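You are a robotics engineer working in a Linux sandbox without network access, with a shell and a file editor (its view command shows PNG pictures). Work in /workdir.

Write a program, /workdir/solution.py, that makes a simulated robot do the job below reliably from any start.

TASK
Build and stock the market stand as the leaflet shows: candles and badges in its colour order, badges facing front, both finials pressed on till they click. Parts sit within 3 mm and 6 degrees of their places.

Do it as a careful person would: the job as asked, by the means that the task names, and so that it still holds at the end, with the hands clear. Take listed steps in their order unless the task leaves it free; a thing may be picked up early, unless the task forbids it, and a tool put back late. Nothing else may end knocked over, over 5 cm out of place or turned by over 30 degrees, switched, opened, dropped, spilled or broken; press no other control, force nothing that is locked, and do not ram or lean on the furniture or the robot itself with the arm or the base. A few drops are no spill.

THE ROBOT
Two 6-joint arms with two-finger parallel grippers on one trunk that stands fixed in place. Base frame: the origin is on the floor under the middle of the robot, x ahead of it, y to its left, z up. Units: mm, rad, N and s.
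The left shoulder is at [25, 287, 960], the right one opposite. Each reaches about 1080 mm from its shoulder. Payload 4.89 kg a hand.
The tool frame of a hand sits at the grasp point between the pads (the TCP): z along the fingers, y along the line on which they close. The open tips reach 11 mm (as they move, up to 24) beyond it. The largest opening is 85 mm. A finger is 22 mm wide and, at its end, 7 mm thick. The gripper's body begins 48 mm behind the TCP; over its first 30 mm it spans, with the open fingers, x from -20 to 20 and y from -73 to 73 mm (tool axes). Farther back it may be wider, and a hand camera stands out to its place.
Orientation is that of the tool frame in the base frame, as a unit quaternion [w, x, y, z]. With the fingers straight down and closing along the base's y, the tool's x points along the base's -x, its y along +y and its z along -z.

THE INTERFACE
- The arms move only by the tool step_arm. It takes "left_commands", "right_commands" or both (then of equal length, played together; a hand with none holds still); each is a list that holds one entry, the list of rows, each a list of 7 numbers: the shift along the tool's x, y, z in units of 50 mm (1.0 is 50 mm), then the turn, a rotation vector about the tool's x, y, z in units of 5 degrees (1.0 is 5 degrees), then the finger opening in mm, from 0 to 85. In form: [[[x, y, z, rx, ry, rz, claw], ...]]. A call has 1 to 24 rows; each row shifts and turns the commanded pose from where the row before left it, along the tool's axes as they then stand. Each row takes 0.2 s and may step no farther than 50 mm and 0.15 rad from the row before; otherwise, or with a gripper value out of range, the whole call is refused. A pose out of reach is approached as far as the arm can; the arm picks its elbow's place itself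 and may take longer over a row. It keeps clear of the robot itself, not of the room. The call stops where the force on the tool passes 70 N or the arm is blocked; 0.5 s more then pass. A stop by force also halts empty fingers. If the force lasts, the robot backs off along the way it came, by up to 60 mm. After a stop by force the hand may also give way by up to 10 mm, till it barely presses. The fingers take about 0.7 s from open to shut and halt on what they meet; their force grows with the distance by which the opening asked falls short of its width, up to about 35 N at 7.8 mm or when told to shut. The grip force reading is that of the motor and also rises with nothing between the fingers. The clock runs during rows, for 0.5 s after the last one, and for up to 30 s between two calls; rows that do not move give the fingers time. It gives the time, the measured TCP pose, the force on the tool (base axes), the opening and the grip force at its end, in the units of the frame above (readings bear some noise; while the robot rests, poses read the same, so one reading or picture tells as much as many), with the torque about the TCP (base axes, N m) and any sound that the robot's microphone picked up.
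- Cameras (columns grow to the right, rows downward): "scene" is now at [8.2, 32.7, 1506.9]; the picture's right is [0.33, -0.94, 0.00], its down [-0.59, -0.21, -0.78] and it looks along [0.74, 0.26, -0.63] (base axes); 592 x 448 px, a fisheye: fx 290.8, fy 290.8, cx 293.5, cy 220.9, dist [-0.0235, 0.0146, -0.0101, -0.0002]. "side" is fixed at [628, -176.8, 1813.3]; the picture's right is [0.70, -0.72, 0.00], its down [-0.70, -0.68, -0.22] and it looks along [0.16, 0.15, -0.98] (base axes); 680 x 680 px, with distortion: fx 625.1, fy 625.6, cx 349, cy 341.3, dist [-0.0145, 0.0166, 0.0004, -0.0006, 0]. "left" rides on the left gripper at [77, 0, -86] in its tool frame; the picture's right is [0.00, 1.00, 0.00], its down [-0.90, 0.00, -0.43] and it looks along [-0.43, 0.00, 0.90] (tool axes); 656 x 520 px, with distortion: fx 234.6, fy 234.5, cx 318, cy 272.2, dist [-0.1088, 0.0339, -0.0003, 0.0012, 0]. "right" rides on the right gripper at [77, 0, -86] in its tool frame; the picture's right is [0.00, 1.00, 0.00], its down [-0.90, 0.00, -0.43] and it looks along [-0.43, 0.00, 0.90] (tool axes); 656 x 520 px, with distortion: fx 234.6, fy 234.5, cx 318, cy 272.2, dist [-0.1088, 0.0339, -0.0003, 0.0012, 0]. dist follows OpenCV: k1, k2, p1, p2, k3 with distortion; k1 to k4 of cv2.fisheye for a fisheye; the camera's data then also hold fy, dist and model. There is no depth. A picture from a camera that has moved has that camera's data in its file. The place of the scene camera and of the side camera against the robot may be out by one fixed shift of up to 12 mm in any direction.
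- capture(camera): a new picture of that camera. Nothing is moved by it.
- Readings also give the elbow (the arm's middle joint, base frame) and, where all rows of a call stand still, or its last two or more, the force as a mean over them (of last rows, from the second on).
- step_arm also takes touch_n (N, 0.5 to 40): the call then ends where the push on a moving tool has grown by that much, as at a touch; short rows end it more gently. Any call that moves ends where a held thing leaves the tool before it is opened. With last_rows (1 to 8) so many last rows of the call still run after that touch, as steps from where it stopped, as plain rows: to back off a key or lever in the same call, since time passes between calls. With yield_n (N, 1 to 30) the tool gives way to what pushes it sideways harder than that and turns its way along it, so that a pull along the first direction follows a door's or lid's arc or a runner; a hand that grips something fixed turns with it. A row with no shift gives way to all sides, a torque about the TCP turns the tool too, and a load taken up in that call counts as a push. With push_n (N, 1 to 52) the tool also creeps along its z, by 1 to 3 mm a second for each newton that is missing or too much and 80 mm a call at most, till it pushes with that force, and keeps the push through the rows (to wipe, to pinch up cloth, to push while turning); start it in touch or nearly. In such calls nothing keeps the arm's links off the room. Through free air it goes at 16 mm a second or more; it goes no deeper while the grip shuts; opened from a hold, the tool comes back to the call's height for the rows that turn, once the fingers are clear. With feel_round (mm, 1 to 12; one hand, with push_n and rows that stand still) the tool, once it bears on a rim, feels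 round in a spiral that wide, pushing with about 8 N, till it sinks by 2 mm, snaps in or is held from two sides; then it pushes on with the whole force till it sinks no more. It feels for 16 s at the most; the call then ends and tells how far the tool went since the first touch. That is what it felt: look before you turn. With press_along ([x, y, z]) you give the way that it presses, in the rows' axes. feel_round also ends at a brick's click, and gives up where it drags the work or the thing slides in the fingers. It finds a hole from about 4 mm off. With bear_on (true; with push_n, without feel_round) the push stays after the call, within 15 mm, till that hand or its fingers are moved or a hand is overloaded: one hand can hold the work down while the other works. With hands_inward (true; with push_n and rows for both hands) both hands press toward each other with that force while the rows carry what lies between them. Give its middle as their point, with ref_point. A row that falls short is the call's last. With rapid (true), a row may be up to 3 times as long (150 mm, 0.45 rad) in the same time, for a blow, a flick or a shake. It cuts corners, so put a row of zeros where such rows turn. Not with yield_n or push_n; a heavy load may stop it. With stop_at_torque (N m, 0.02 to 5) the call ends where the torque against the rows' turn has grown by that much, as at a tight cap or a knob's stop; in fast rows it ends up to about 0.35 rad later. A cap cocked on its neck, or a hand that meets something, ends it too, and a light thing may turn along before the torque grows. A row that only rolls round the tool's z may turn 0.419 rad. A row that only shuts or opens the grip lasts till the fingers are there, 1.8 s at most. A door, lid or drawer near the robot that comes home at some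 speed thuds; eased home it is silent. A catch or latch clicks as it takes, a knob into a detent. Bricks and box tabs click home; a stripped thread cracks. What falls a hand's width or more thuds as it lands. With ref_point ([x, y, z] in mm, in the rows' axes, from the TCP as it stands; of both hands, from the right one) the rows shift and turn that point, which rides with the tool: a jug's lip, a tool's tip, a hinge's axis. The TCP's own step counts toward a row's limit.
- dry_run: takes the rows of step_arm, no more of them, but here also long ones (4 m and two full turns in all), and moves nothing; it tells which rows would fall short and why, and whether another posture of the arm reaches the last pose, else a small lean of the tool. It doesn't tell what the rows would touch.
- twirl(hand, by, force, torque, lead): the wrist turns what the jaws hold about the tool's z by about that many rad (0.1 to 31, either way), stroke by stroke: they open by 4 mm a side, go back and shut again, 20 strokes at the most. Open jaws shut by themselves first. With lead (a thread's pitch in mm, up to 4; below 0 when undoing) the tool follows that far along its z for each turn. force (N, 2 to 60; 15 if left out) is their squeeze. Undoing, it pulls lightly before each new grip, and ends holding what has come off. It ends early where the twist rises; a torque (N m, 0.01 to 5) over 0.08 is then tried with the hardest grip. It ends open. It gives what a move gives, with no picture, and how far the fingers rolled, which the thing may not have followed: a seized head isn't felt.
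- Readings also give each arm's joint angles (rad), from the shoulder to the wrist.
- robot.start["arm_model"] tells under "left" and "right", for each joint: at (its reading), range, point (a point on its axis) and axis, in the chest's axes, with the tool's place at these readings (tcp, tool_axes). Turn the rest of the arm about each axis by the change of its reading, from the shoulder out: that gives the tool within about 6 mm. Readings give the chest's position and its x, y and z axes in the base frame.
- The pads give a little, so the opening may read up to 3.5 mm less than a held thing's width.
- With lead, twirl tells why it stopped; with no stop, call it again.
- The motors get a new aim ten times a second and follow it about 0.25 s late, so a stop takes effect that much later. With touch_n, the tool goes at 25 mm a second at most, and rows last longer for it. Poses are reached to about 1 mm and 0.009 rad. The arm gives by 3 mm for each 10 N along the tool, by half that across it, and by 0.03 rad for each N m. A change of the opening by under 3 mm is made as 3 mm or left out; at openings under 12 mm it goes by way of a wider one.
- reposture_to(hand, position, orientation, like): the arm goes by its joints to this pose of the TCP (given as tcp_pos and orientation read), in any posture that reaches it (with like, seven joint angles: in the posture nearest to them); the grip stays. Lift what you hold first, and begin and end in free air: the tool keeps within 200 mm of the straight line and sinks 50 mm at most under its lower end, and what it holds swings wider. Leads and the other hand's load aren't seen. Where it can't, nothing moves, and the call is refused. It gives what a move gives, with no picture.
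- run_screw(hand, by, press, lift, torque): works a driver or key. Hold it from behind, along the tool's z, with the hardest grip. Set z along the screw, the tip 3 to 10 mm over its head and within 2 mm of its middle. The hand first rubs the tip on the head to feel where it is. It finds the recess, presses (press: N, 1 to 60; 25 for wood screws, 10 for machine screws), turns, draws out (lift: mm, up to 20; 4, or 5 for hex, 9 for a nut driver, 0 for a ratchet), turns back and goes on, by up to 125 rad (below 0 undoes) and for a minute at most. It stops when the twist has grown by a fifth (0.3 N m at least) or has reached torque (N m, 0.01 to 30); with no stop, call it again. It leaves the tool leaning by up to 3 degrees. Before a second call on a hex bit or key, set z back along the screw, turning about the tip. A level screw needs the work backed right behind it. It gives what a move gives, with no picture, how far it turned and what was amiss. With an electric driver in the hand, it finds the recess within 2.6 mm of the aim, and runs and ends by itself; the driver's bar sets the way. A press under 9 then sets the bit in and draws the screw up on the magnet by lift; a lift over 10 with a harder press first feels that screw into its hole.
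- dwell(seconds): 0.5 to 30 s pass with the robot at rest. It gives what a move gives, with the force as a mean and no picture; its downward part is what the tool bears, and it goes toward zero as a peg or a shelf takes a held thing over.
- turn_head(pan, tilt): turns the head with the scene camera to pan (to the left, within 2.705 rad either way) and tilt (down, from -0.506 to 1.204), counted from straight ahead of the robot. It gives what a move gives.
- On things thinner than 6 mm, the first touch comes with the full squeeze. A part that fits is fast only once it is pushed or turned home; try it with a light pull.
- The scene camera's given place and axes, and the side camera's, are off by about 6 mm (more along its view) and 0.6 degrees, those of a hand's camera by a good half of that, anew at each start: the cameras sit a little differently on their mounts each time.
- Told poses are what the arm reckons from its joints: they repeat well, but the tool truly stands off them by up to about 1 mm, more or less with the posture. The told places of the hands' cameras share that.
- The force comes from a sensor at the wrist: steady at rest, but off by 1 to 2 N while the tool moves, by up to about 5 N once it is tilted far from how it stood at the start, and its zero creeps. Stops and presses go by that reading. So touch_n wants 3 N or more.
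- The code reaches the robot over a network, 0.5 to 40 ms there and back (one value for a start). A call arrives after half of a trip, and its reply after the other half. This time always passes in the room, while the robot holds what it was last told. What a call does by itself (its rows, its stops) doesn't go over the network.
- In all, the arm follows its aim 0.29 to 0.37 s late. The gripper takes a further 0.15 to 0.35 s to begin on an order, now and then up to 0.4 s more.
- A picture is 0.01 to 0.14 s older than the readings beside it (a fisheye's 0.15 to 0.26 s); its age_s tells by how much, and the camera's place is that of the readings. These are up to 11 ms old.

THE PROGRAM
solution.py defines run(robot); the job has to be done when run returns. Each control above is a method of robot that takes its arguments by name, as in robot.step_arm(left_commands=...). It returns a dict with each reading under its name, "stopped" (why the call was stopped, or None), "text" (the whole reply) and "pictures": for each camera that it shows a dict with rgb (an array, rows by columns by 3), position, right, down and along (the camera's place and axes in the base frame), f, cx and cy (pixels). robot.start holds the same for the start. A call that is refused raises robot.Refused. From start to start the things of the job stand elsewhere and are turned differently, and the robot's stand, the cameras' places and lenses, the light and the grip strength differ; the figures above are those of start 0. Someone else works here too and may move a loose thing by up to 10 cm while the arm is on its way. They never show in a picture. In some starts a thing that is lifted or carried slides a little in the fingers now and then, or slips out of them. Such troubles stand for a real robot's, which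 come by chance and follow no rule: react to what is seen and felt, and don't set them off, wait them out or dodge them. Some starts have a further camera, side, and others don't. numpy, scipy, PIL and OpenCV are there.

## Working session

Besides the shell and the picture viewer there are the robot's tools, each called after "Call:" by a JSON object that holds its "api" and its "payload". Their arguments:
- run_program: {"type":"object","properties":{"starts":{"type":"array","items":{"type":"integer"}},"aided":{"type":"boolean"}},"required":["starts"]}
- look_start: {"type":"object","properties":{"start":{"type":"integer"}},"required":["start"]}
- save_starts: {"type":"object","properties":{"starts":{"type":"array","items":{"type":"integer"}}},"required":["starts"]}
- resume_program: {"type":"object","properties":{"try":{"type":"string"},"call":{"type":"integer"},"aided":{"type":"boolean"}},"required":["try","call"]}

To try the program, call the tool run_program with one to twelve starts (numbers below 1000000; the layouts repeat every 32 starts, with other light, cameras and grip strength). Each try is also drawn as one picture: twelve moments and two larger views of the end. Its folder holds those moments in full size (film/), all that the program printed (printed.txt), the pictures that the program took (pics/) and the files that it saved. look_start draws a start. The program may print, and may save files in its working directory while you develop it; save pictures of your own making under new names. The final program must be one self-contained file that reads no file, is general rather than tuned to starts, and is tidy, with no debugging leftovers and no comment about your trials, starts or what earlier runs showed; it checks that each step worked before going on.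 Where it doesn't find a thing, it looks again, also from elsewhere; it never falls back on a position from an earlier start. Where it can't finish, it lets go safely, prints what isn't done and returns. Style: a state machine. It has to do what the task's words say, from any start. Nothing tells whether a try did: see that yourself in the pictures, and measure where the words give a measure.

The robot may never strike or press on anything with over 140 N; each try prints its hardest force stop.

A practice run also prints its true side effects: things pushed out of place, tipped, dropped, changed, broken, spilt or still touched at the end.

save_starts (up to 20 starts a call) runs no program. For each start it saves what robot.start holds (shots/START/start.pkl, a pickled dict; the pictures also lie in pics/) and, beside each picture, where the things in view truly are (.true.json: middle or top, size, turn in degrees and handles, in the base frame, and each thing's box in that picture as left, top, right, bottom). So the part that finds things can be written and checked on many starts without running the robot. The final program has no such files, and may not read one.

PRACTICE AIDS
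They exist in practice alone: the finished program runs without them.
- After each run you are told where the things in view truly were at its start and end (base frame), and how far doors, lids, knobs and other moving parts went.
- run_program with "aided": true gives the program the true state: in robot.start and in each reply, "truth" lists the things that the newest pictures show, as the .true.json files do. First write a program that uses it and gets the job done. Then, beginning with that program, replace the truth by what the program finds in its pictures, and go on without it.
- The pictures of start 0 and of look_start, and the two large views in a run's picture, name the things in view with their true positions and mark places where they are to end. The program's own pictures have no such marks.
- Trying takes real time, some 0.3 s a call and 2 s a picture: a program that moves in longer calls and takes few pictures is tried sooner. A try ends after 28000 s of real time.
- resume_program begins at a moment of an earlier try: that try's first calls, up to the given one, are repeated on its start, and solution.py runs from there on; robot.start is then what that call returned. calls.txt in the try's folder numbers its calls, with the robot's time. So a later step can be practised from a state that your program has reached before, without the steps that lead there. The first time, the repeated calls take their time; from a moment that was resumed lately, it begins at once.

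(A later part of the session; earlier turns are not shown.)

```bash
cd /workdir && cat src/g_job.py
```

```text
# ---------------------------------------------------------------------------
# The job
# ---------------------------------------------------------------------------

BADGE_COLOURS = ("orange", "green", "blue", "purple")
CANDLE_COLOURS = ("red", "yellow", "green", "purple")
BADGE_SPOTS = [(-101 + 12 * i, 58.5 - i, 0) for i in ROW]       # on the leaflet, in the picture of the finished stand
CANDLE_SPOTS = [(103.6 + 26.9 * i, 31, 0) for i in ROW]         # and in the one from above

# Poses to look over the table from: position, yaw and tilt.
TOURS = {
    "right": [((860, -290, 1000), 0, 0), ((880, -240, 980), 0, 20), ((900, -20, 950), 0, 45),
              ((870, 10, 1000), 0, 20), ((790, 10, 1000), 0, 0)],
    "left": [((800, 320, 1000), 0, 0), ((900, 320, 980), 0, 10)],
}
DETOURS = [(0, 0, 0), (-20, 40, 20), (20, -40, 10), (-50, 0, 40)]       # shifts of the tours for further looks
LOOK_HEIGHT = 920.0

MAX_SLIDES, MAX_MISSES, MAX_MISHAPS = 7, 14, 5


class Step:
    """A place on the base or the tray, the part that belongs there, and the steps whose parts carry it."""

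    def __init__(self, kind, colour, root, place, supports=()):
        self.kind, self.colour, self.root, self.place, self.supports = kind, colour, root, place, supports
        self.ledges = (TRAY_TOP - place[2, 3],) if root.kind == "tray" else HANDLING[kind].ledges
        self.depth = self.ledges[0]
        self.part, self.proud, self.clicked, self.presses = None, False, False, 0

    def __str__(self):
        return f"{self.colour} {self.kind}"

    def carrier(self):
        if not self.supports:
            return self.root
        return self.supports[0].part if len(self.supports) == 1 else self.supports[0].part.parent

    def seat(self):
        """Where the part has to go, as its supports really stand."""
        if not self.supports:
            return self.root.world() @ self.place
        x, y, z = self.place[:3, 3]
        first, last = self.supports[0], self.supports[-1]
        xs = (x - 50, x + 50) if first is last else (first.place[0, 3], last.place[0, 3])
        left, right = [carry(support.part.world() @ inverse(support.place), (at, y, z + self.depth))
                       for support, at in zip((first, last), xs)]
        yaw = np.degrees(np.arctan2(*(right - left)[1::-1]))
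        return at_height(pose((left + right) / 2), TABLE_Z + z) @ turn(EZ, yaw)


def leaflet_steps(base, badges, candles):
    sides = [Step("side", "brown", base, shift(x, 0, 8) @ turn(EZ, 90)) for x in (-125, 125)]
    lower = Step("candle shelf", "pink", base, shift(0, -30, 56), sides)
    upper = Step("badge shelf", "teal", base, shift(0, 30, 92), sides)
    posts = [Step("post", "amber", base, shift(x, 30, 93), [upper]) for x in (-100, 100)]
    sign = Step("sign", "cream", base, shift(0, 30, 174), posts)
    return (sides + [lower, upper]
            + [Step("badge", colour, base, shift(44 * i, 30, 95), [upper]) for colour, i in zip(badges, ROW)]
            + [Step("candle", colour, base, shift(54 * i, -30, 20), [lower]) for colour, i in zip(candles, ROW)]
            + posts + [sign] + [Step("finial", "red", base, shift(x, 30, 211), [sign]) for x in (-100, 100)])


class Job:
    """The state machine. Each state is a method that returns the next one; a Trouble leads to recover."""

    def __init__(self, robot):
        self.refused = robot.Refused
        self.hands = [Hand(robot, "left"), Hand(robot, "right")]
        self.left, self.right = self.hands
        self.things, self.parts, self.steps, self.views = [], [], [], []
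        self.hand = self.base = self.tray = self.leaflet = self.tray_places = self.room_at = None
        self.step = self.plan = self.goal = self.lost = None
        self.slides, self.mishaps, self.misses = 0, 0, []

    def run(self):
        state = self.survey
        while state:
            try:
                log("state", state.__name__, quiet=True)  #dev
                state = state()
            except (Trouble, self.refused) as trouble:
                print(f"{self.step or 'at the start'}: {trouble}")
                log("TROUBLE", state.__name__, trouble)  #dev
                state = None if state == self.give_up else self.recover

    # ----- moving -----

    def use(self, hand):
        """Park the other arm, so that this one has the table to itself."""
        if hand is not self.hand:
            self.park(self.right if hand is self.left else self.left)
            self.hand = hand

    def park(self, hand):
        self.travel(hand, tool_pose((470, 460 * hand.sign, 1050)))

    def travel(self, hand, goal):
        for T in route(hand, goal, self.things):
            if (distance(T, hand.tool) > 1.5 or angle(T, hand.tool) > 1) and not hand.go(T, 32 if hand.load else 45):
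                raise Trouble(f"the {hand.name} arm was stopped: {hand.stopped}")
        if distance(goal, hand.tool) > 8:
            raise Trouble(f"the {hand.name} arm fell short")

    def withdraw(self):
        """Open the fingers and draw them off the part."""
        hand = self.hand
        hand.grip(self.plan.grip.opening)
        goal = hand.within_reach(pose(way_out(hand.tool) * (self.plan.clear + 10)) @ hand.tool)
        hand.glide((goal - hand.tool)[:3, 3], 15)

    def draw_out(self, height):
        """Raise the held part gently out of what it sits in. Where that comes along, set it back: False."""
        hand, start = self.hand, self.hand.tool
        pressed = hand.force[2] - hand.free_force[2]
        if pressed > 3:
            hand.rise(pressed / STIFFNESS)
        for aside in (1, -2, 2, -1):
            free = hand.rise(start[2, 3] + height - hand.tool[2, 3], 3.5, touch_n=4.5)
            log("draw", round(hand.tool[2, 3] - start[2, 3], 1), hand.force - hand.free_force, quiet=free)  #dev
            if hand.force[2] < hand.free_force[2] - 4.5:
                break
            if free:
                return True
            hand.glide(0.7 * aside * hand.tool[:3, 1])
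        hand.glide((start - hand.tool)[:3, 3], 3.0, touch_n=10)
        return False

    # ----- looking -----

    def look_from(self, hand, T):
        """A view from the pose T, or from as little over it as is safe."""
        self.use(hand)
        obstacles = obstacles_of([thing for thing in self.things if thing is not hand.load])
        tools = [hand.within_reach(shift(z=z) @ T) for z in range(0, 200, 15)]
        self.travel(hand, next((T for T in tools if is_clear(hand, T, obstacles)), tools[-1]))
        return hand.look()

    def tour(self, hand):
        detour = pose(DETOURS[self.mishaps % len(DETOURS)])
        return [self.look_from(hand, detour @ tool_pose(*stop)) for stop in TOURS[hand.name]]

    def circle(self, hand, thing, yaws, height):
        """Views of a thing, from this height or as little more as is safe, with the hand turned by each of the yaws."""
        views, sample = [], next(view for view in self.views if view.hand is hand)
        obstacles = obstacles_of([other for other in self.things if other is not hand.load])
        for yaw in yaws:
            for z in np.arange(height, 1130, 30):
                over = at_height(pose(thing.middle()), z) @ turn(EZ, yaw)
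                tools = [hand.within_reach(over @ tool_pose((x, y, 0), 0, tilt))
                         for x in (-40, 0, 40) for y in (-50, 0, 50) for tilt in (0, 20)]
                tools = [T for T in tools if hand.strain(T) < np.inf and is_clear(hand, T, obstacles)]
                if tools:
                    views.append(self.look_from(hand, max(tools, key=lambda T: sample.moved_to(T).coverage(thing))))
                    break
        return views

    def step_aside(self):
        """A view from beside where the hand is, which shows the face of what it has just let go."""
        hand, obstacles = self.hand, obstacles_of(self.things)
        tools = [hand.within_reach(shift(z=z) @ hand.tool @ shift(y=y)) for z in (0, 20, 40, 80) for y in (-50, 50)]
        return self.look_from(hand, next((T for T in tools if is_clear(hand, T, obstacles)), hand.tool))

    def find(self, kind, colour, views, z, yaws, spread, play=SETTLED):
        (score, T), = ColourMap(views).places(SHAPES[kind].marks, shift(z=z), yaws, 1)
        thing = Thing(kind, colour, T, play)
        fit(views, {thing: spread}, self.things, (12, 8, 4, 2))
        log("find", kind, round(score, 2), thing.pose[:3, 3], round(yaw_of(thing.pose), 1), round(lean_of(thing.pose), 1), round(agreement(views, [thing], self.things), 2))  #dev
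        if score < 0.4:
            raise Trouble(f"the {kind} is not to be seen")
        self.things.append(thing)
        return thing

    def find_again(self, root):
        """Look at the base or the tray from above, and find it also where it has been moved."""
        before = root.pose  #dev
        views = self.circle(self.hand, root, (0,), 980 + 25 * (self.mishaps % 3))
        if track(views, root, self.things) < 0.8:
            views += self.circle(self.hand, root, (-45, 45), 1020)
            seek_moved(views, root, self.things)
            if track(views, root, self.things) < 0.5:
                raise Trouble(f"the {root.kind} is not to be seen")
        log("again", root.kind, root.pose[:3, 3], round(yaw_of(root.pose), 1), tw(before, root.pose), len(views), round(agreement(views, [root], self.things), 2))  #dev

    def fill_tray(self, views):
        def add(kind, colour, T):
            part = Thing(kind, colour, T)
            part.seat(self.tray.pose @ T, self.tray)
            self.tray_places[part] = T
            self.parts.append(part)
            self.things.append(part)
            return part

        for x in (35, 90):
            add("side", "brown", shift(x, 70, 4) @ turn(EZ, 90))
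        for x in (-90, -30):
            add("post", "amber", shift(x, 115, 5))
        for kind, y, colours in (("badge", -120, BADGE_COLOURS), ("candle", -55, CANDLE_COLOURS)):
            row = [add(kind, None, shift(58 * i, y, 4)) for i in ROW]
            table = [[presence(views, Thing(kind, colour, part.world()), []) for colour in colours] for part in row]
            order, lead = best_order(np.array([table]), colours)
            log(kind, order, round(lead, 2))  #dev
            if lead < 0.1:
                raise Trouble(f"the {kind}s in the tray cannot be told apart")
            for part, colour in zip(row, order):
                part.colour = colour
        on_tray = ColourMap(views, self.things, around(self.tray.pose[:2, 3], 130))
        for score, T in on_tray.places(SHAPES["finial"].marks, shift(z=TABLE_Z + TRAY_TOP), [0], 2):
            log("finial", round(score, 2), (inverse(self.tray.pose) @ T)[:3, 3])  #dev
            finial = add("finial", "red", inverse(self.tray.pose) @ T)
            finial.home, finial.play = None, UPRIGHT
            del self.tray_places[finial]
            fit(views, {finial: finial.play}, self.things, (8, 4, 2))

    def spot(self):
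        """Look at the part that is to be taken, and bring its pose up to date."""
        part, view = self.plan.part, self.hand.look()
        before = part.world()  #dev
        agreed = track([view], part.lineage()[-1], self.things)
        log("spot", tw(before, part.world()), round(agreed, 2), edge_count([view], [part], self.things), round(presence([view], part, self.things), 2), quiet=agreed > 0.7 and distance(before, part.world()) < 2.5)  #dev
        if agreed < 0.5 or presence([view], part, self.things) < 0.3:
            raise Trouble(f"the {part.kind} is not where it was")
        self.hand.trust(view)

    def sight(self):
        """Look at the held part and at its seat, and bring both up to date."""
        hand, root, view = self.hand, self.step.root, self.hand.look()
        before = hand.load.pose, root.pose  #dev
        track_load(view, hand.load, self.things)
        agreed = track([view], root, self.things)
        log("sight part", tw(before[0], hand.load.pose), edge_count([view], [hand.load], self.things), "root", tw(before[1], root.pose)[[0, 1, 5]], round(agreed, 2))  #dev
        if agreed < 0.5:
            raise Trouble(f"the {root.kind} is not where it was")
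        hand.trust(view)
        return view

    # ----- states: getting ready -----

    def survey(self):
        """Find the base, the tray and the leaflet, and learn how the right hand's camera sits."""
        self.things, self.parts, self.tray_places = [], [], {}
        for hand in self.hands:
            hand.claw, hand.mount = 20.0, hand.told_mount
        self.views = views = self.tour(self.right)
        self.base = self.find("base", "wood", views, TABLE_Z, FULL_TURN, ON_TABLE)
        self.tray = self.find("tray", "wood", views, TABLE_Z, FULL_TURN, ON_TABLE)
        self.leaflet = self.find("leaflet", "cream", views[1:3], TABLE_Z, np.arange(-150, -30, 3.0), LEANING)
        views += self.circle(self.right, self.base, (-60, 75), 950)
        self.calibrate([self.base, self.tray])
        self.fill_tray(views)
        return self.survey_rack

    def calibrate(self, things):
        fit(self.views, dict.fromkeys(things, ON_TABLE), self.things, (10, 6, 3, 2, 2), calibrate=True)
        counts = [edge_count([view], [thing], self.things) for view in self.views for thing in things]
        log("calibrate", self.base.pose[:3, 3], round(yaw_of(self.base.pose), 2), [round(a / b, 2) for a, b in counts if b > 200])  #dev
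        if any(found < 0.35 * in_sight for found, in_sight in counts if in_sight > 200):
            raise Trouble("the pictures do not agree with each other")

    def survey_rack(self):
        """Learn how the left hand's camera sits, and find the shelves and the sign."""
        views = self.tour(self.left)
        self.views = self.views + views
        views += self.circle(self.left, self.base, (0, -75, 60), 950)
        self.views += views[len(TOURS["left"]):]
        self.calibrate([self.base])
        for kind, colour in (("candle shelf", "pink"), ("badge shelf", "teal"), ("sign", "cream")):
            self.parts.append(self.find(kind, colour, views, RACK_Z, HALF_TURN, ON_RACK, LOOSE))
        self.room_at = ColourMap(self.views, self.things).room_around(self.base)
        return self.read_leaflet

    def read_leaflet(self):
        (badges, sure_a), (candles, sure_b) = [
            max((read_row(view, self.leaflet, spots, colours) for view in self.views), key=lambda found: found[1])
            for spots, colours in ((BADGE_SPOTS, BADGE_COLOURS), (CANDLE_SPOTS, CANDLE_COLOURS))]
        log("leads", round(sure_a, 2), round(sure_b, 2), badges, candles)  #dev
        if min(sure_a, sure_b) < 0.1:
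            raise Trouble("the colours on the leaflet are not clear")
        print(f"The leaflet shows the badges {', '.join(badges)} and the candles {', '.join(candles)}.")
        self.steps, self.mishaps = leaflet_steps(self.base, badges, candles), 0
        return self.make_room

    def parts_for(self, step):
        return [part for part in self.parts
                if (part.kind, part.colour) == (step.kind, step.colour) and self.base not in part.lineage()]
< truncated lines 286-349 >
...f.hand
        if not (hand.go(self.grip_pose(self.plan.clear), 25) and hand.go(self.grip_pose(6), touch_n=6)):
            raise Trouble("the fingers met something")
        self.spot()
        hand.free_force = hand.force
        hand.go(self.grip_pose(3), touch_n=4)
        hand.glide((self.grip_pose() - hand.tool)[:3, 3], 2.0, touch_n=4)
        log("at grip", twist_between(self.grip_pose(), hand.tool)[:3], hand.stopped, hand.force, quiet=not hand.stopped)  #dev
        return self.grasp

    def grasp(self):
        hand, plan = self.hand, self.plan
        held, before = inverse(hand.tool) @ plan.part.world() @ plan.pick_turn, hand.force
        hand.grip(0.0)
        log("grasp", hand.opening, hand.force - before, twist_between(inverse(plan.grip.pose), held)[:3])  #dev
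        if not -4 < hand.opening - plan.grip.width < 2:
            raise Trouble("the fingers did not close on the part")
        if plan.part is self.base:
            return self.slide
        hand.take(plan.part, plan.grip.squared(held))
        return self.lift

    def lift(self):
        if not self.draw_out(18):
            self.hand.let_go()
            raise Trouble("the part does not come free")
        return self.bring if self.goal is None else self.set_down

    # ----- states: seating it -----

    def seated_tool(self, height):
        """The tool's pose with the held part this high over its seat."""
        return shift(z=height) @ self.step.seat() @ self.plan.seat_turn @ inverse(self.plan.part.pose)

    def seat_axes(self):
        return self.step.seat() @ self.plan.seat_turn

    def offset(self):
        """The held part's position from its seat, in the axes that it will have there."""
        return (inverse(self.seat_axes()) @ self.plan.part.world())[:3, 3]

    def bring(self):
        """Carry the part over all that stands on the base, and see that the base is still there."""
        hand, step = self.hand, self.step
        low = step.depth + SAG
        high = top_of([thing for thing in self.things if step.root in thing.lineage()]) + SAG - step.seat()[2, 3]
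        for height in (high, low) if high > low + 12 else (low,):
            self.travel(hand, hand.within_reach(self.seated_tool(height)))
            self.sight()
        self.misses = []
        return self.gauge

    def hover(self, aside, height):
        """Shift the held part to this place over its seat."""
        for _ in range(2):
            miss = (self.seat_axes() @ pose((*aside, height)) - self.plan.part.world())[:3, 3]
            if np.hypot(*miss[:2]) > 0.45 or abs(miss[2]) > 1.5:
                self.hand.glide(miss)

    def sink(self, force, floors):
        """Lower the held part till it bears with the force, slowly near the heights where it may land."""
        now = self.offset()
        height, poses = now[2], []
        while height > floors[-1] - 5.5 or not poses:
            height -= 1.5 if np.abs(height - np.array(floors)).min() < 6 else 3.5
            poses.append(shift(z=height - now[2]) @ self.hand.tool)
        self.hand.follow(poses, touch_n=force)
        log("sink", force, self.offset(), "TOUCH" if self.hand.stopped else "", self.hand.force - self.hand.free_force)  #dev
        return self.offset()[2]

    def rest_on_rim(self):
        """Take the held part to be level and at the height of the rim of its seat."""
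        part, tool = self.plan.part, self.hand.tool
        swing = np.cross(part.pose[:3, 2], tool[2, :3])[1]
        part.pose = pose(PAD_MIDDLE) @ pose(axes=spin(swing * EY)) @ pose(-PAD_MIDDLE) @ part.pose
        part.home = part.pose = inverse(tool) @ shift(z=self.step.depth - self.offset()[2]) @ part.world()

    def gauge(self):
        """Rest the part on the rim of its seat. That levels it and tells its height, so a look shows the rest."""
        hand, part, step = self.hand, self.plan.part, self.step
        beside = HANDLING[part.kind].beside
        aside = pose(self.seat_axes()[:3, :2] @ (beside or (0, 0)))
        height = max(self.offset()[2], step.depth + 4) if beside else step.depth + 8
        while hand.strain(aside @ self.seated_tool(height)) == np.inf and height > step.depth + 8:
            height -= 4
        if not hand.go(aside @ self.seated_tool(height), touch_n=8):
            raise Trouble("the part met something")
        hand.free_force = hand.force
        if beside:
            self.sink(8, (step.depth,))
        if not beside or hand.force[2] < hand.free_force[2] + 3 and not hand.stopped:
            self.sight()
            return self.insert
        before = part.pose  #dev
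        self.rest_on_rim()
        view = self.sight()
        self.rest_on_rim()
        fit([view], {part: part.play * (1, 1, 0.05, 1, 0.1, 1)}, self.things, (6, 3, 2))
        part.home = part.pose
        log("gauge", tw(before, part.pose), "off", tw(self.seat_axes(), part.world()), edge_count([view], [part], self.things))  #dev
        return self.insert

    def insert(self):
        """Lower the part into its seat; where it lands on a ledge, hop round till it goes on."""
        hand, step, ledge = self.hand, self.step, self.step.depth
        hand.sounds = ""
        hand.rise(ledge + 3 - self.offset()[2])
        if angle(hand.tool, self.seated_tool(0)) > 0.4:
            hand.go(pose(self.seat_axes()[:3, :2] @ likeliest_spot(self.misses)) @ self.seated_tool(ledge + 3))
        for _ in range(4):
            self.hover(likeliest_spot(self.misses), ledge + 2.5)
            height = self.sink(9, (*step.ledges, 0))
            if height < (6.5 if step.kind == "finial" else 2.2):
                return self.settle
            self.misses.append(self.offset()[:2])
            ledge = min(step.ledges, key=lambda level: abs(level - height))
            if abs(height - ledge) > 1.5:
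                break
        if len(self.misses) >= MAX_MISSES or not self.draw_out(max(step.depth - height, 0) + 5):
            raise Trouble("the part does not go in")
        return self.gauge

    def settle(self):
        """Push a finial on as far as the fingers' hold allows."""
        if self.step.kind == "finial" and "snap" not in self.hand.sounds:
            self.sink(16, (0,))
        self.step.clicked = "snap" in self.hand.sounds
        return self.release

    def release(self):
        part, step = self.plan.part, self.step
        step.proud = self.offset()[2] > 2.2
        self.hand.let_go()
        part.seat(step.seat(), step.carrier())
        step.part, step.presses = part, 0
        self.withdraw()
        return self.verify

    def lose(self, step, why):
        """Take it that a step's part is no longer in its seat."""
        self.lost, step.part = step.part, None
        self.lost.lay(self.lost.world())
        raise Trouble(why)

    def verify(self):
        """See that the part sits in its place; press it down where that is in doubt or where it has to click."""
        step, part, view = self.step, self.step.part, self.step_aside()
        if track([view], step.root, self.things) < 0.5:
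            raise Trouble(f"the {step.root.kind} is not where it was")
        present, agreed = presence([view], part, self.things), agreement([view], [part], self.things)
        log("verify", tw(step.seat(), part.world()), edge_count([view], [part], self.things), round(present, 2))  #dev
        if present < 0.3:
            self.lose(step, "the part did not stay in its seat")
        if step.kind == "finial" and not step.clicked and step.presses < 2 or (step.proud or agreed < 0.5) and not step.presses:
            return self.press_down
        if step.root is self.base:
            self.mishaps = 0
        return self.choose

    def press_down(self):
        """Press on top of the part with the shut fingers, which also tells how high it stands."""
        step = self.step
        step.presses += 1
        step.part.seat(step.seat(), step.carrier())
        hand, T = plan_press(step.part, self.hands, self.things)
        self.use(hand)
        hand.claw, hand.sounds = 0.0, ""
        self.travel(hand, hand.within_reach(shift(z=step.depth + 8) @ T))
        view = hand.look()
        track([view], step.root, self.things)
        hand.trust(view)
        T = plan_press(step.part, [hand], self.things)[1]
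        if hand.go(shift(z=5) @ T, 3.0, touch_n=4):
            hand.rise(-10, 1.5, touch_n=4)
        log("on top", hand.name, tool_angles(T), (hand.tool - T)[:3, 3], hand.force)  #dev
        for force in (28, 40, 52) if step.kind == "finial" else (10,):
            if "snap" not in hand.sounds and hand.tool[2, 3] > T[2, 3] - 4:
                hand.press(force)
                log("press", force, (hand.tool - T)[:3, 3], hand.force)  #dev
        step.clicked |= "snap" in hand.sounds
        height = hand.tool[2, 3] - T[2, 3]
        hand.rise(30, 10)
        hand.grip(30.0)
        if abs(height) > 3.5 and not step.clicked:
            self.lose(step, "the part does not sit right")
        step.proud = False
        return self.verify

    # ----- states: putting things right, and ending -----

    def recover(self):
        """Draw the hand clear, look where things are now, and go on from there."""
        hand, plan, step = self.hand, self.plan, self.step
        self.mishaps += 1
        if self.mishaps > MAX_MISHAPS:
            return self.give_up
        if not self.steps:
            return self.survey
        if hand.load and self.goal is not None:
            return self.set_down
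        if hand.load:
            sunk = step.depth + 9 - self.offset()[2]
            if sunk > 2 and np.hypot(*self.offset()[:2]) < 10 and not self.draw_out(sunk):
                return self.release
            self.find_again(step.root)
            return self.replan
        if plan and hand is plan.hand and distance(hand.tool, self.grip_pose()) < plan.clear:
            self.withdraw()
        if plan and plan.part is not self.base and not step.part:
            self.lost = plan.part
        self.find_again(self.base)
        if self.lost:
            return self.search
        if step and step.part:
            return self.verify
        return self.choose if self.steps[0].part else self.make_room

    def replan(self):
        """Go on with the held part, or put it back into the tray if its seat has got out of reach."""
        hand, part = self.hand, self.plan.part
        handling, obstacles = HANDLING[part.kind], obstacles_of([thing for thing in self.things if thing is not part])
        tools, strains = handling.strains(hand, self.step.seat(), inverse(part.pose))
        cost, i = roomiest(hand, tools, strains, self.plan.grip.width + 4, obstacles)
        if cost < np.inf:
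            self.plan.seat_turn = handling.turns[i]
            return self.bring
        if self.step.root is self.base and part in self.tray_places:
            self.step = Step(part.kind, part.colour, self.tray, self.tray_places[part])
            return self.replan
        raise Trouble("the seat is out of reach")

    def set_down(self):
        """Lay the held part on the table at the goal."""
        hand = self.hand
        T = self.goal @ self.plan.seat_turn @ inverse(hand.load.pose)
        self.travel(hand, hand.within_reach(shift(z=SAG) @ T))
        if hand.go(shift(z=4) @ T, 3.5, touch_n=5):
            hand.rise(-8, 1.5, touch_n=5)
        self.lost = hand.load
        hand.let_go()
        self.withdraw()
        return self.search

    def views_round(self, part, height):
        hand = self.left if part.middle()[1] > 60 else self.right
        hand.claw = 20.0
        return self.circle(hand, part, (0, -65, 65), height)

    def search(self):
        """Look for a part that is not where it was taken to be: round its old place, then all over the table."""
        part, step, self.plan, self.goal = self.lost, self.step, None, None
        if distance(part.world(), self.tray.pose) < 260:
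            self.use(self.right)
            self.find_again(self.tray)
        views = self.views_round(part, 960)
        track(views, part, self.things)
        log("search", part.middle(), round(presence(views, part, self.things), 2), edge_count(views, [part], self.things))  #dev
        if presence(views, part, self.things) < 0.7 or agreement(views, [part], self.things) < 0.7:
            if not seek_part(views, part, self.things):
                views = self.tour(self.left) + self.tour(self.right)
                if not seek_part(views, part, self.things):
                    raise Trouble("the part is not to be seen")
            seek_part(views + self.views_round(part, 880), part, self.things)
            log("found", part.middle(), part.world()[:3, 2], part.world()[:3, 1])  #dev
        self.lost = None
        if part in self.tray_places and is_at(part, self.tray.pose @ self.tray_places[part]):
            part.seat(self.tray.pose @ self.tray_places[part], self.tray)
        elif is_at(part, step.seat()):
            part.seat(step.seat(), step.carrier())
            step.part, step.proud, step.presses = part, True, 0
            return self.verify
        return self.choose if self.steps[0].part or not part.parent else self.make_room

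    def inspect(self):
        """Look the finished stand over; a part that is no longer in its place is fetched again."""
        views = self.circle(self.hand, self.base, (0, -60, 60), 1000)
        if track(views, self.base, self.things) < 0.5:
            raise Trouble("the stand is not where it was")
        log("inspect", [(round(float(presence(views, s.part, self.things)), 1), round(agreement(views, [s.part], self.things), 1)) for s in self.steps])  #dev
        for self.step in self.steps:
            if presence(views, self.step.part, self.things) < 0.25:
                self.lose(self.step, "the part is no longer in its seat")
        self.step = None
        return self.finish

    def finish(self):
        for hand in self.hands:
            self.park(hand)
        loose = [str(step) for step in self.steps if step.kind == "finial" and not step.clicked]
        print(f"Not done: no click was heard from {len(loose)} finial(s)." if loose else "The stand is built and stocked.")

    def give_up(self):
        """Say what is left, lay down what is held, and draw the arms back."""
        print("Not done:", ", ".join(str(step) for step in self.steps if not step.part) or "the last check")
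        part = self.hand and self.hand.load
        if part:
            stance, self.plan.seat_turn = pose(axes=part.world()[:3, :3]), np.eye(4)
            rests = resting_poses(part, [stance], part.middle(), self.things, self.room_at)
            self.goal = next((T for T in rests if self.hand.strain(T @ inverse(part.pose)) < np.inf), None)
            if self.goal is not None:
                self.set_down()
        for hand in self.hands:
            self.park(hand)


def run(robot):
    Job(robot).run()
```

```bash
cd /workdir && sed -n 280,352p src/g_job.py; cat dev/tail.py
```

```text
        self.steps, self.mishaps = leaflet_steps(self.base, badges, candles), 0
        return self.make_room

    def parts_for(self, step):
        return [part for part in self.parts
                if (part.kind, part.colour) == (step.kind, step.colour) and self.base not in part.lineage()]

    def make_room(self):
        """Draw the bare base to where the arms reach all its places, if they do so badly where it lies."""
        demands = [(self.parts_for(step)[0], step.place) for step in self.steps
                   if step.kind in ("side", "badge", "finial") and abs(step.place[0, 3]) > 50]
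        found = self.slides < MAX_SLIDES and plan_slide(self.base, demands, self.hands, self.things, self.room_at)
        if not found:
            return self.choose
        self.plan, self.goal = found
        log("slide to", self.goal[:3, 3], round(yaw_of(self.goal)), self.plan.hand.name, round(self.plan.cost, 1))  #dev
        return self.approach

    def slide(self):
        hand, base = self.hand, self.base
        grip = inverse(base.pose) @ hand.tool
        hand.follow([T @ grip for T in slide_path(base.pose, self.goal)[1:]], touch_n=25)
        log("slid", hand.stopped, hand.force, hand.opening, twist_between(self.goal @ grip, hand.tool)[:3])  #dev
        drawn = hand.tool @ inverse(grip)
        base.pose = shift(*drawn[:2, 3], TABLE_Z) @ turn(EZ, yaw_of(drawn))
        self.slides += 1
        self.withdraw()
        self.find_again(base)
        return self.make_room

    # ----- states: taking a part -----

    def choose(self):
        """Plan the next step. A fallen part may have to go by way of the tray, or be laid down afresh."""
        self.step = step = next((step for step in self.steps if not step.part), None)
        self.plan = self.goal = None
        if not step:
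            return self.inspect
        parts = self.parts_for(step)
        plans = [plan_move(part, part.world(), step.seat(), self.hands, self.things) for part in parts]
        self.plan = min(filter(None, plans), key=lambda plan: plan.cost, default=None)
        for part in parts:
            if not self.plan and not part.parent and part in self.tray_places:
                self.step = Step(part.kind, part.colour, self.tray, self.tray_places[part])
                self.plan = plan_move(part, part.world(), self.step.seat(), self.hands, self.things)
            if not self.plan and not part.parent:
                self.step = step
                found = plan_turn_over(part, step.seat(), self.hands, self.things, self.room_at)
                self.plan, self.goal = found or (None, None)
        if not self.plan:
            raise Trouble("no grip reaches both the part and its place")
        log("==", str(self.step), self.plan.hand.name, tool_angles(self.plan.grip.pose).round(), round(self.plan.cost, 1), self.step.root.kind if self.goal is None else self.goal[:3, 3])  #dev
        return self.approach

    def grip_pose(self, short=0.0):
        """The tool's pose for the grip, or that far short of it. A part in a seat is taken as the seat has it."""
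        part = self.plan.part
        T = (part.world() if part.home is None else part.parent.world() @ part.home) @ self.plan.pick_turn
        return pose(way_out(T @ self.plan.grip.pose) * short) @ T @ self.plan.grip.pose

    def approach(self):
        hand, over = self.plan.hand, self.grip_pose(self.plan.clear)
        self.use(hand)
        hand.claw = self.plan.grip.opening
        self.travel(hand, hand.within_reach(at_height(over, max(LOOK_HEIGHT, over[2, 3]))))
        self.spot()
        return self.descend

    def descend(self):
        hand = self.hand
        if not (hand.go(self.grip_pose(self.plan.clear), 25) and hand.go(self.grip_pose(6), touch_n=6)):
            raise Trouble("the fingers met something")
        self.spot()


# ---- dev harness ----
import pickle, os, time, traceback, glob
np.set_printoptions(suppress=True, precision=1, linewidth=250)
LOG = []
CLOCK = {'calls': 0, 't': 0.0, 'pics': 0}
def log(*a, quiet=False):
    LOG.append(f"[{CLOCK['calls']} {CLOCK['t']:.0f}s p{CLOCK['pics']}] " + ' '.join(str(x) for x in a).replace('np.float64', ''))
    if OFFLINE: print(LOG[-1]) if not quiet or OFFLINE > 1 else None
    else:
        with open('log.txt', 'a') as f: f.write(('. ' if quiet else '') + LOG[-1] + '\n')
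def tw(A, B):
    t = twist_between(A, B); return np.r_[t[:3], np.degrees(t[3:])]
def extra(text):
    return ' | '.join(l for l in text.split('\n') if not l.startswith(('t:', 'left_', 'right_', 'chest', 'head', 'left joints allow', 'right joints allow')) and 'as much as was asked' not in l and 'stops so far' not in l)
def keep(view, free, things): pass
OFFLINE = 0
class Recorder:
    def __init__(s, robot, past=None, upto=0):
        s.robot, s.past, s.upto, s.i = robot, past, upto, 0
        s.Refused = getattr(robot, 'Refused', RuntimeError)
        s.start = past[0] if past else robot.start
        s.file, s.part = open('record.pkl', 'wb') if robot else None, 0
        s.dump(s.start)
    def dump(s, x):
        if s.file:
            if s.file.tell() > 35e6: s.part += 1; s.file = open(f'record{s.part}.pkl', 'wb')
            pickle.dump(pack(x), s.file); s.file.flush()
    def __getattr__(s, name):
        def call(**k):
            replay = s.past and s.i + 1 < len(s.past) and (CLOCK['calls'] < s.upto or not s.robot)
            if replay:
                s.i += 1; r = s.past[s.i]
                if r['call'] != name: raise SystemError(f"replay wants {name}, has {r['call']} at {CLOCK}")
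                r = unpack(r)
            elif not s.robot: raise SystemError('end of record')
            else:
                r = dict(getattr(s.robot, name)(**k)); r['call'] = name; r['args'] = k
            s.dump(r)
            CLOCK['pics'] += name == 'capture'; CLOCK['calls'] += 1
            CLOCK['t'] = r.get('t', CLOCK['t'])
            if name != 'capture' and extra(r['text']): log('>', extra(r['text']))
            return r
        return call
def pack(r):
    r = dict(r); r['pictures'] = {k: dict(p, rgb=p['rgb'] if isinstance(p['rgb'], bytes) else cv2.imencode('.png', np.asarray(p['rgb']), [16, 1])[1].tobytes()) for k, p in r.get('pictures', {}).items()}
    return r
def unpack(r):
    r = dict(r); r['pictures'] = {k: dict(p, rgb=cv2.imdecode(np.frombuffer(p['rgb'], np.uint8), 1)) for k, p in r.get('pictures', {}).items()}
    return r
def load_record(name):
    out = []
    for path in sorted(glob.glob(f'/workdir/runs/{name}/record*.pkl')):
      with open(path, 'rb') as f:
        try:
            while True: out.append(pickle.load(f))
        except EOFError: pass
    out[0] = unpack(out[0])
    return out
RESUME = None
def run(robot):
    t0 = time.time()
    r = Recorder(robot, load_record(RESUME[0]), RESUME[1]) if RESUME else Recorder(robot)
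    try: Job(r).run()
    except Exception: log(traceback.format_exc()); print(traceback.format_exc()[-400:])
    print(CLOCK, round(time.time() - t0), round(time.process_time()))
```

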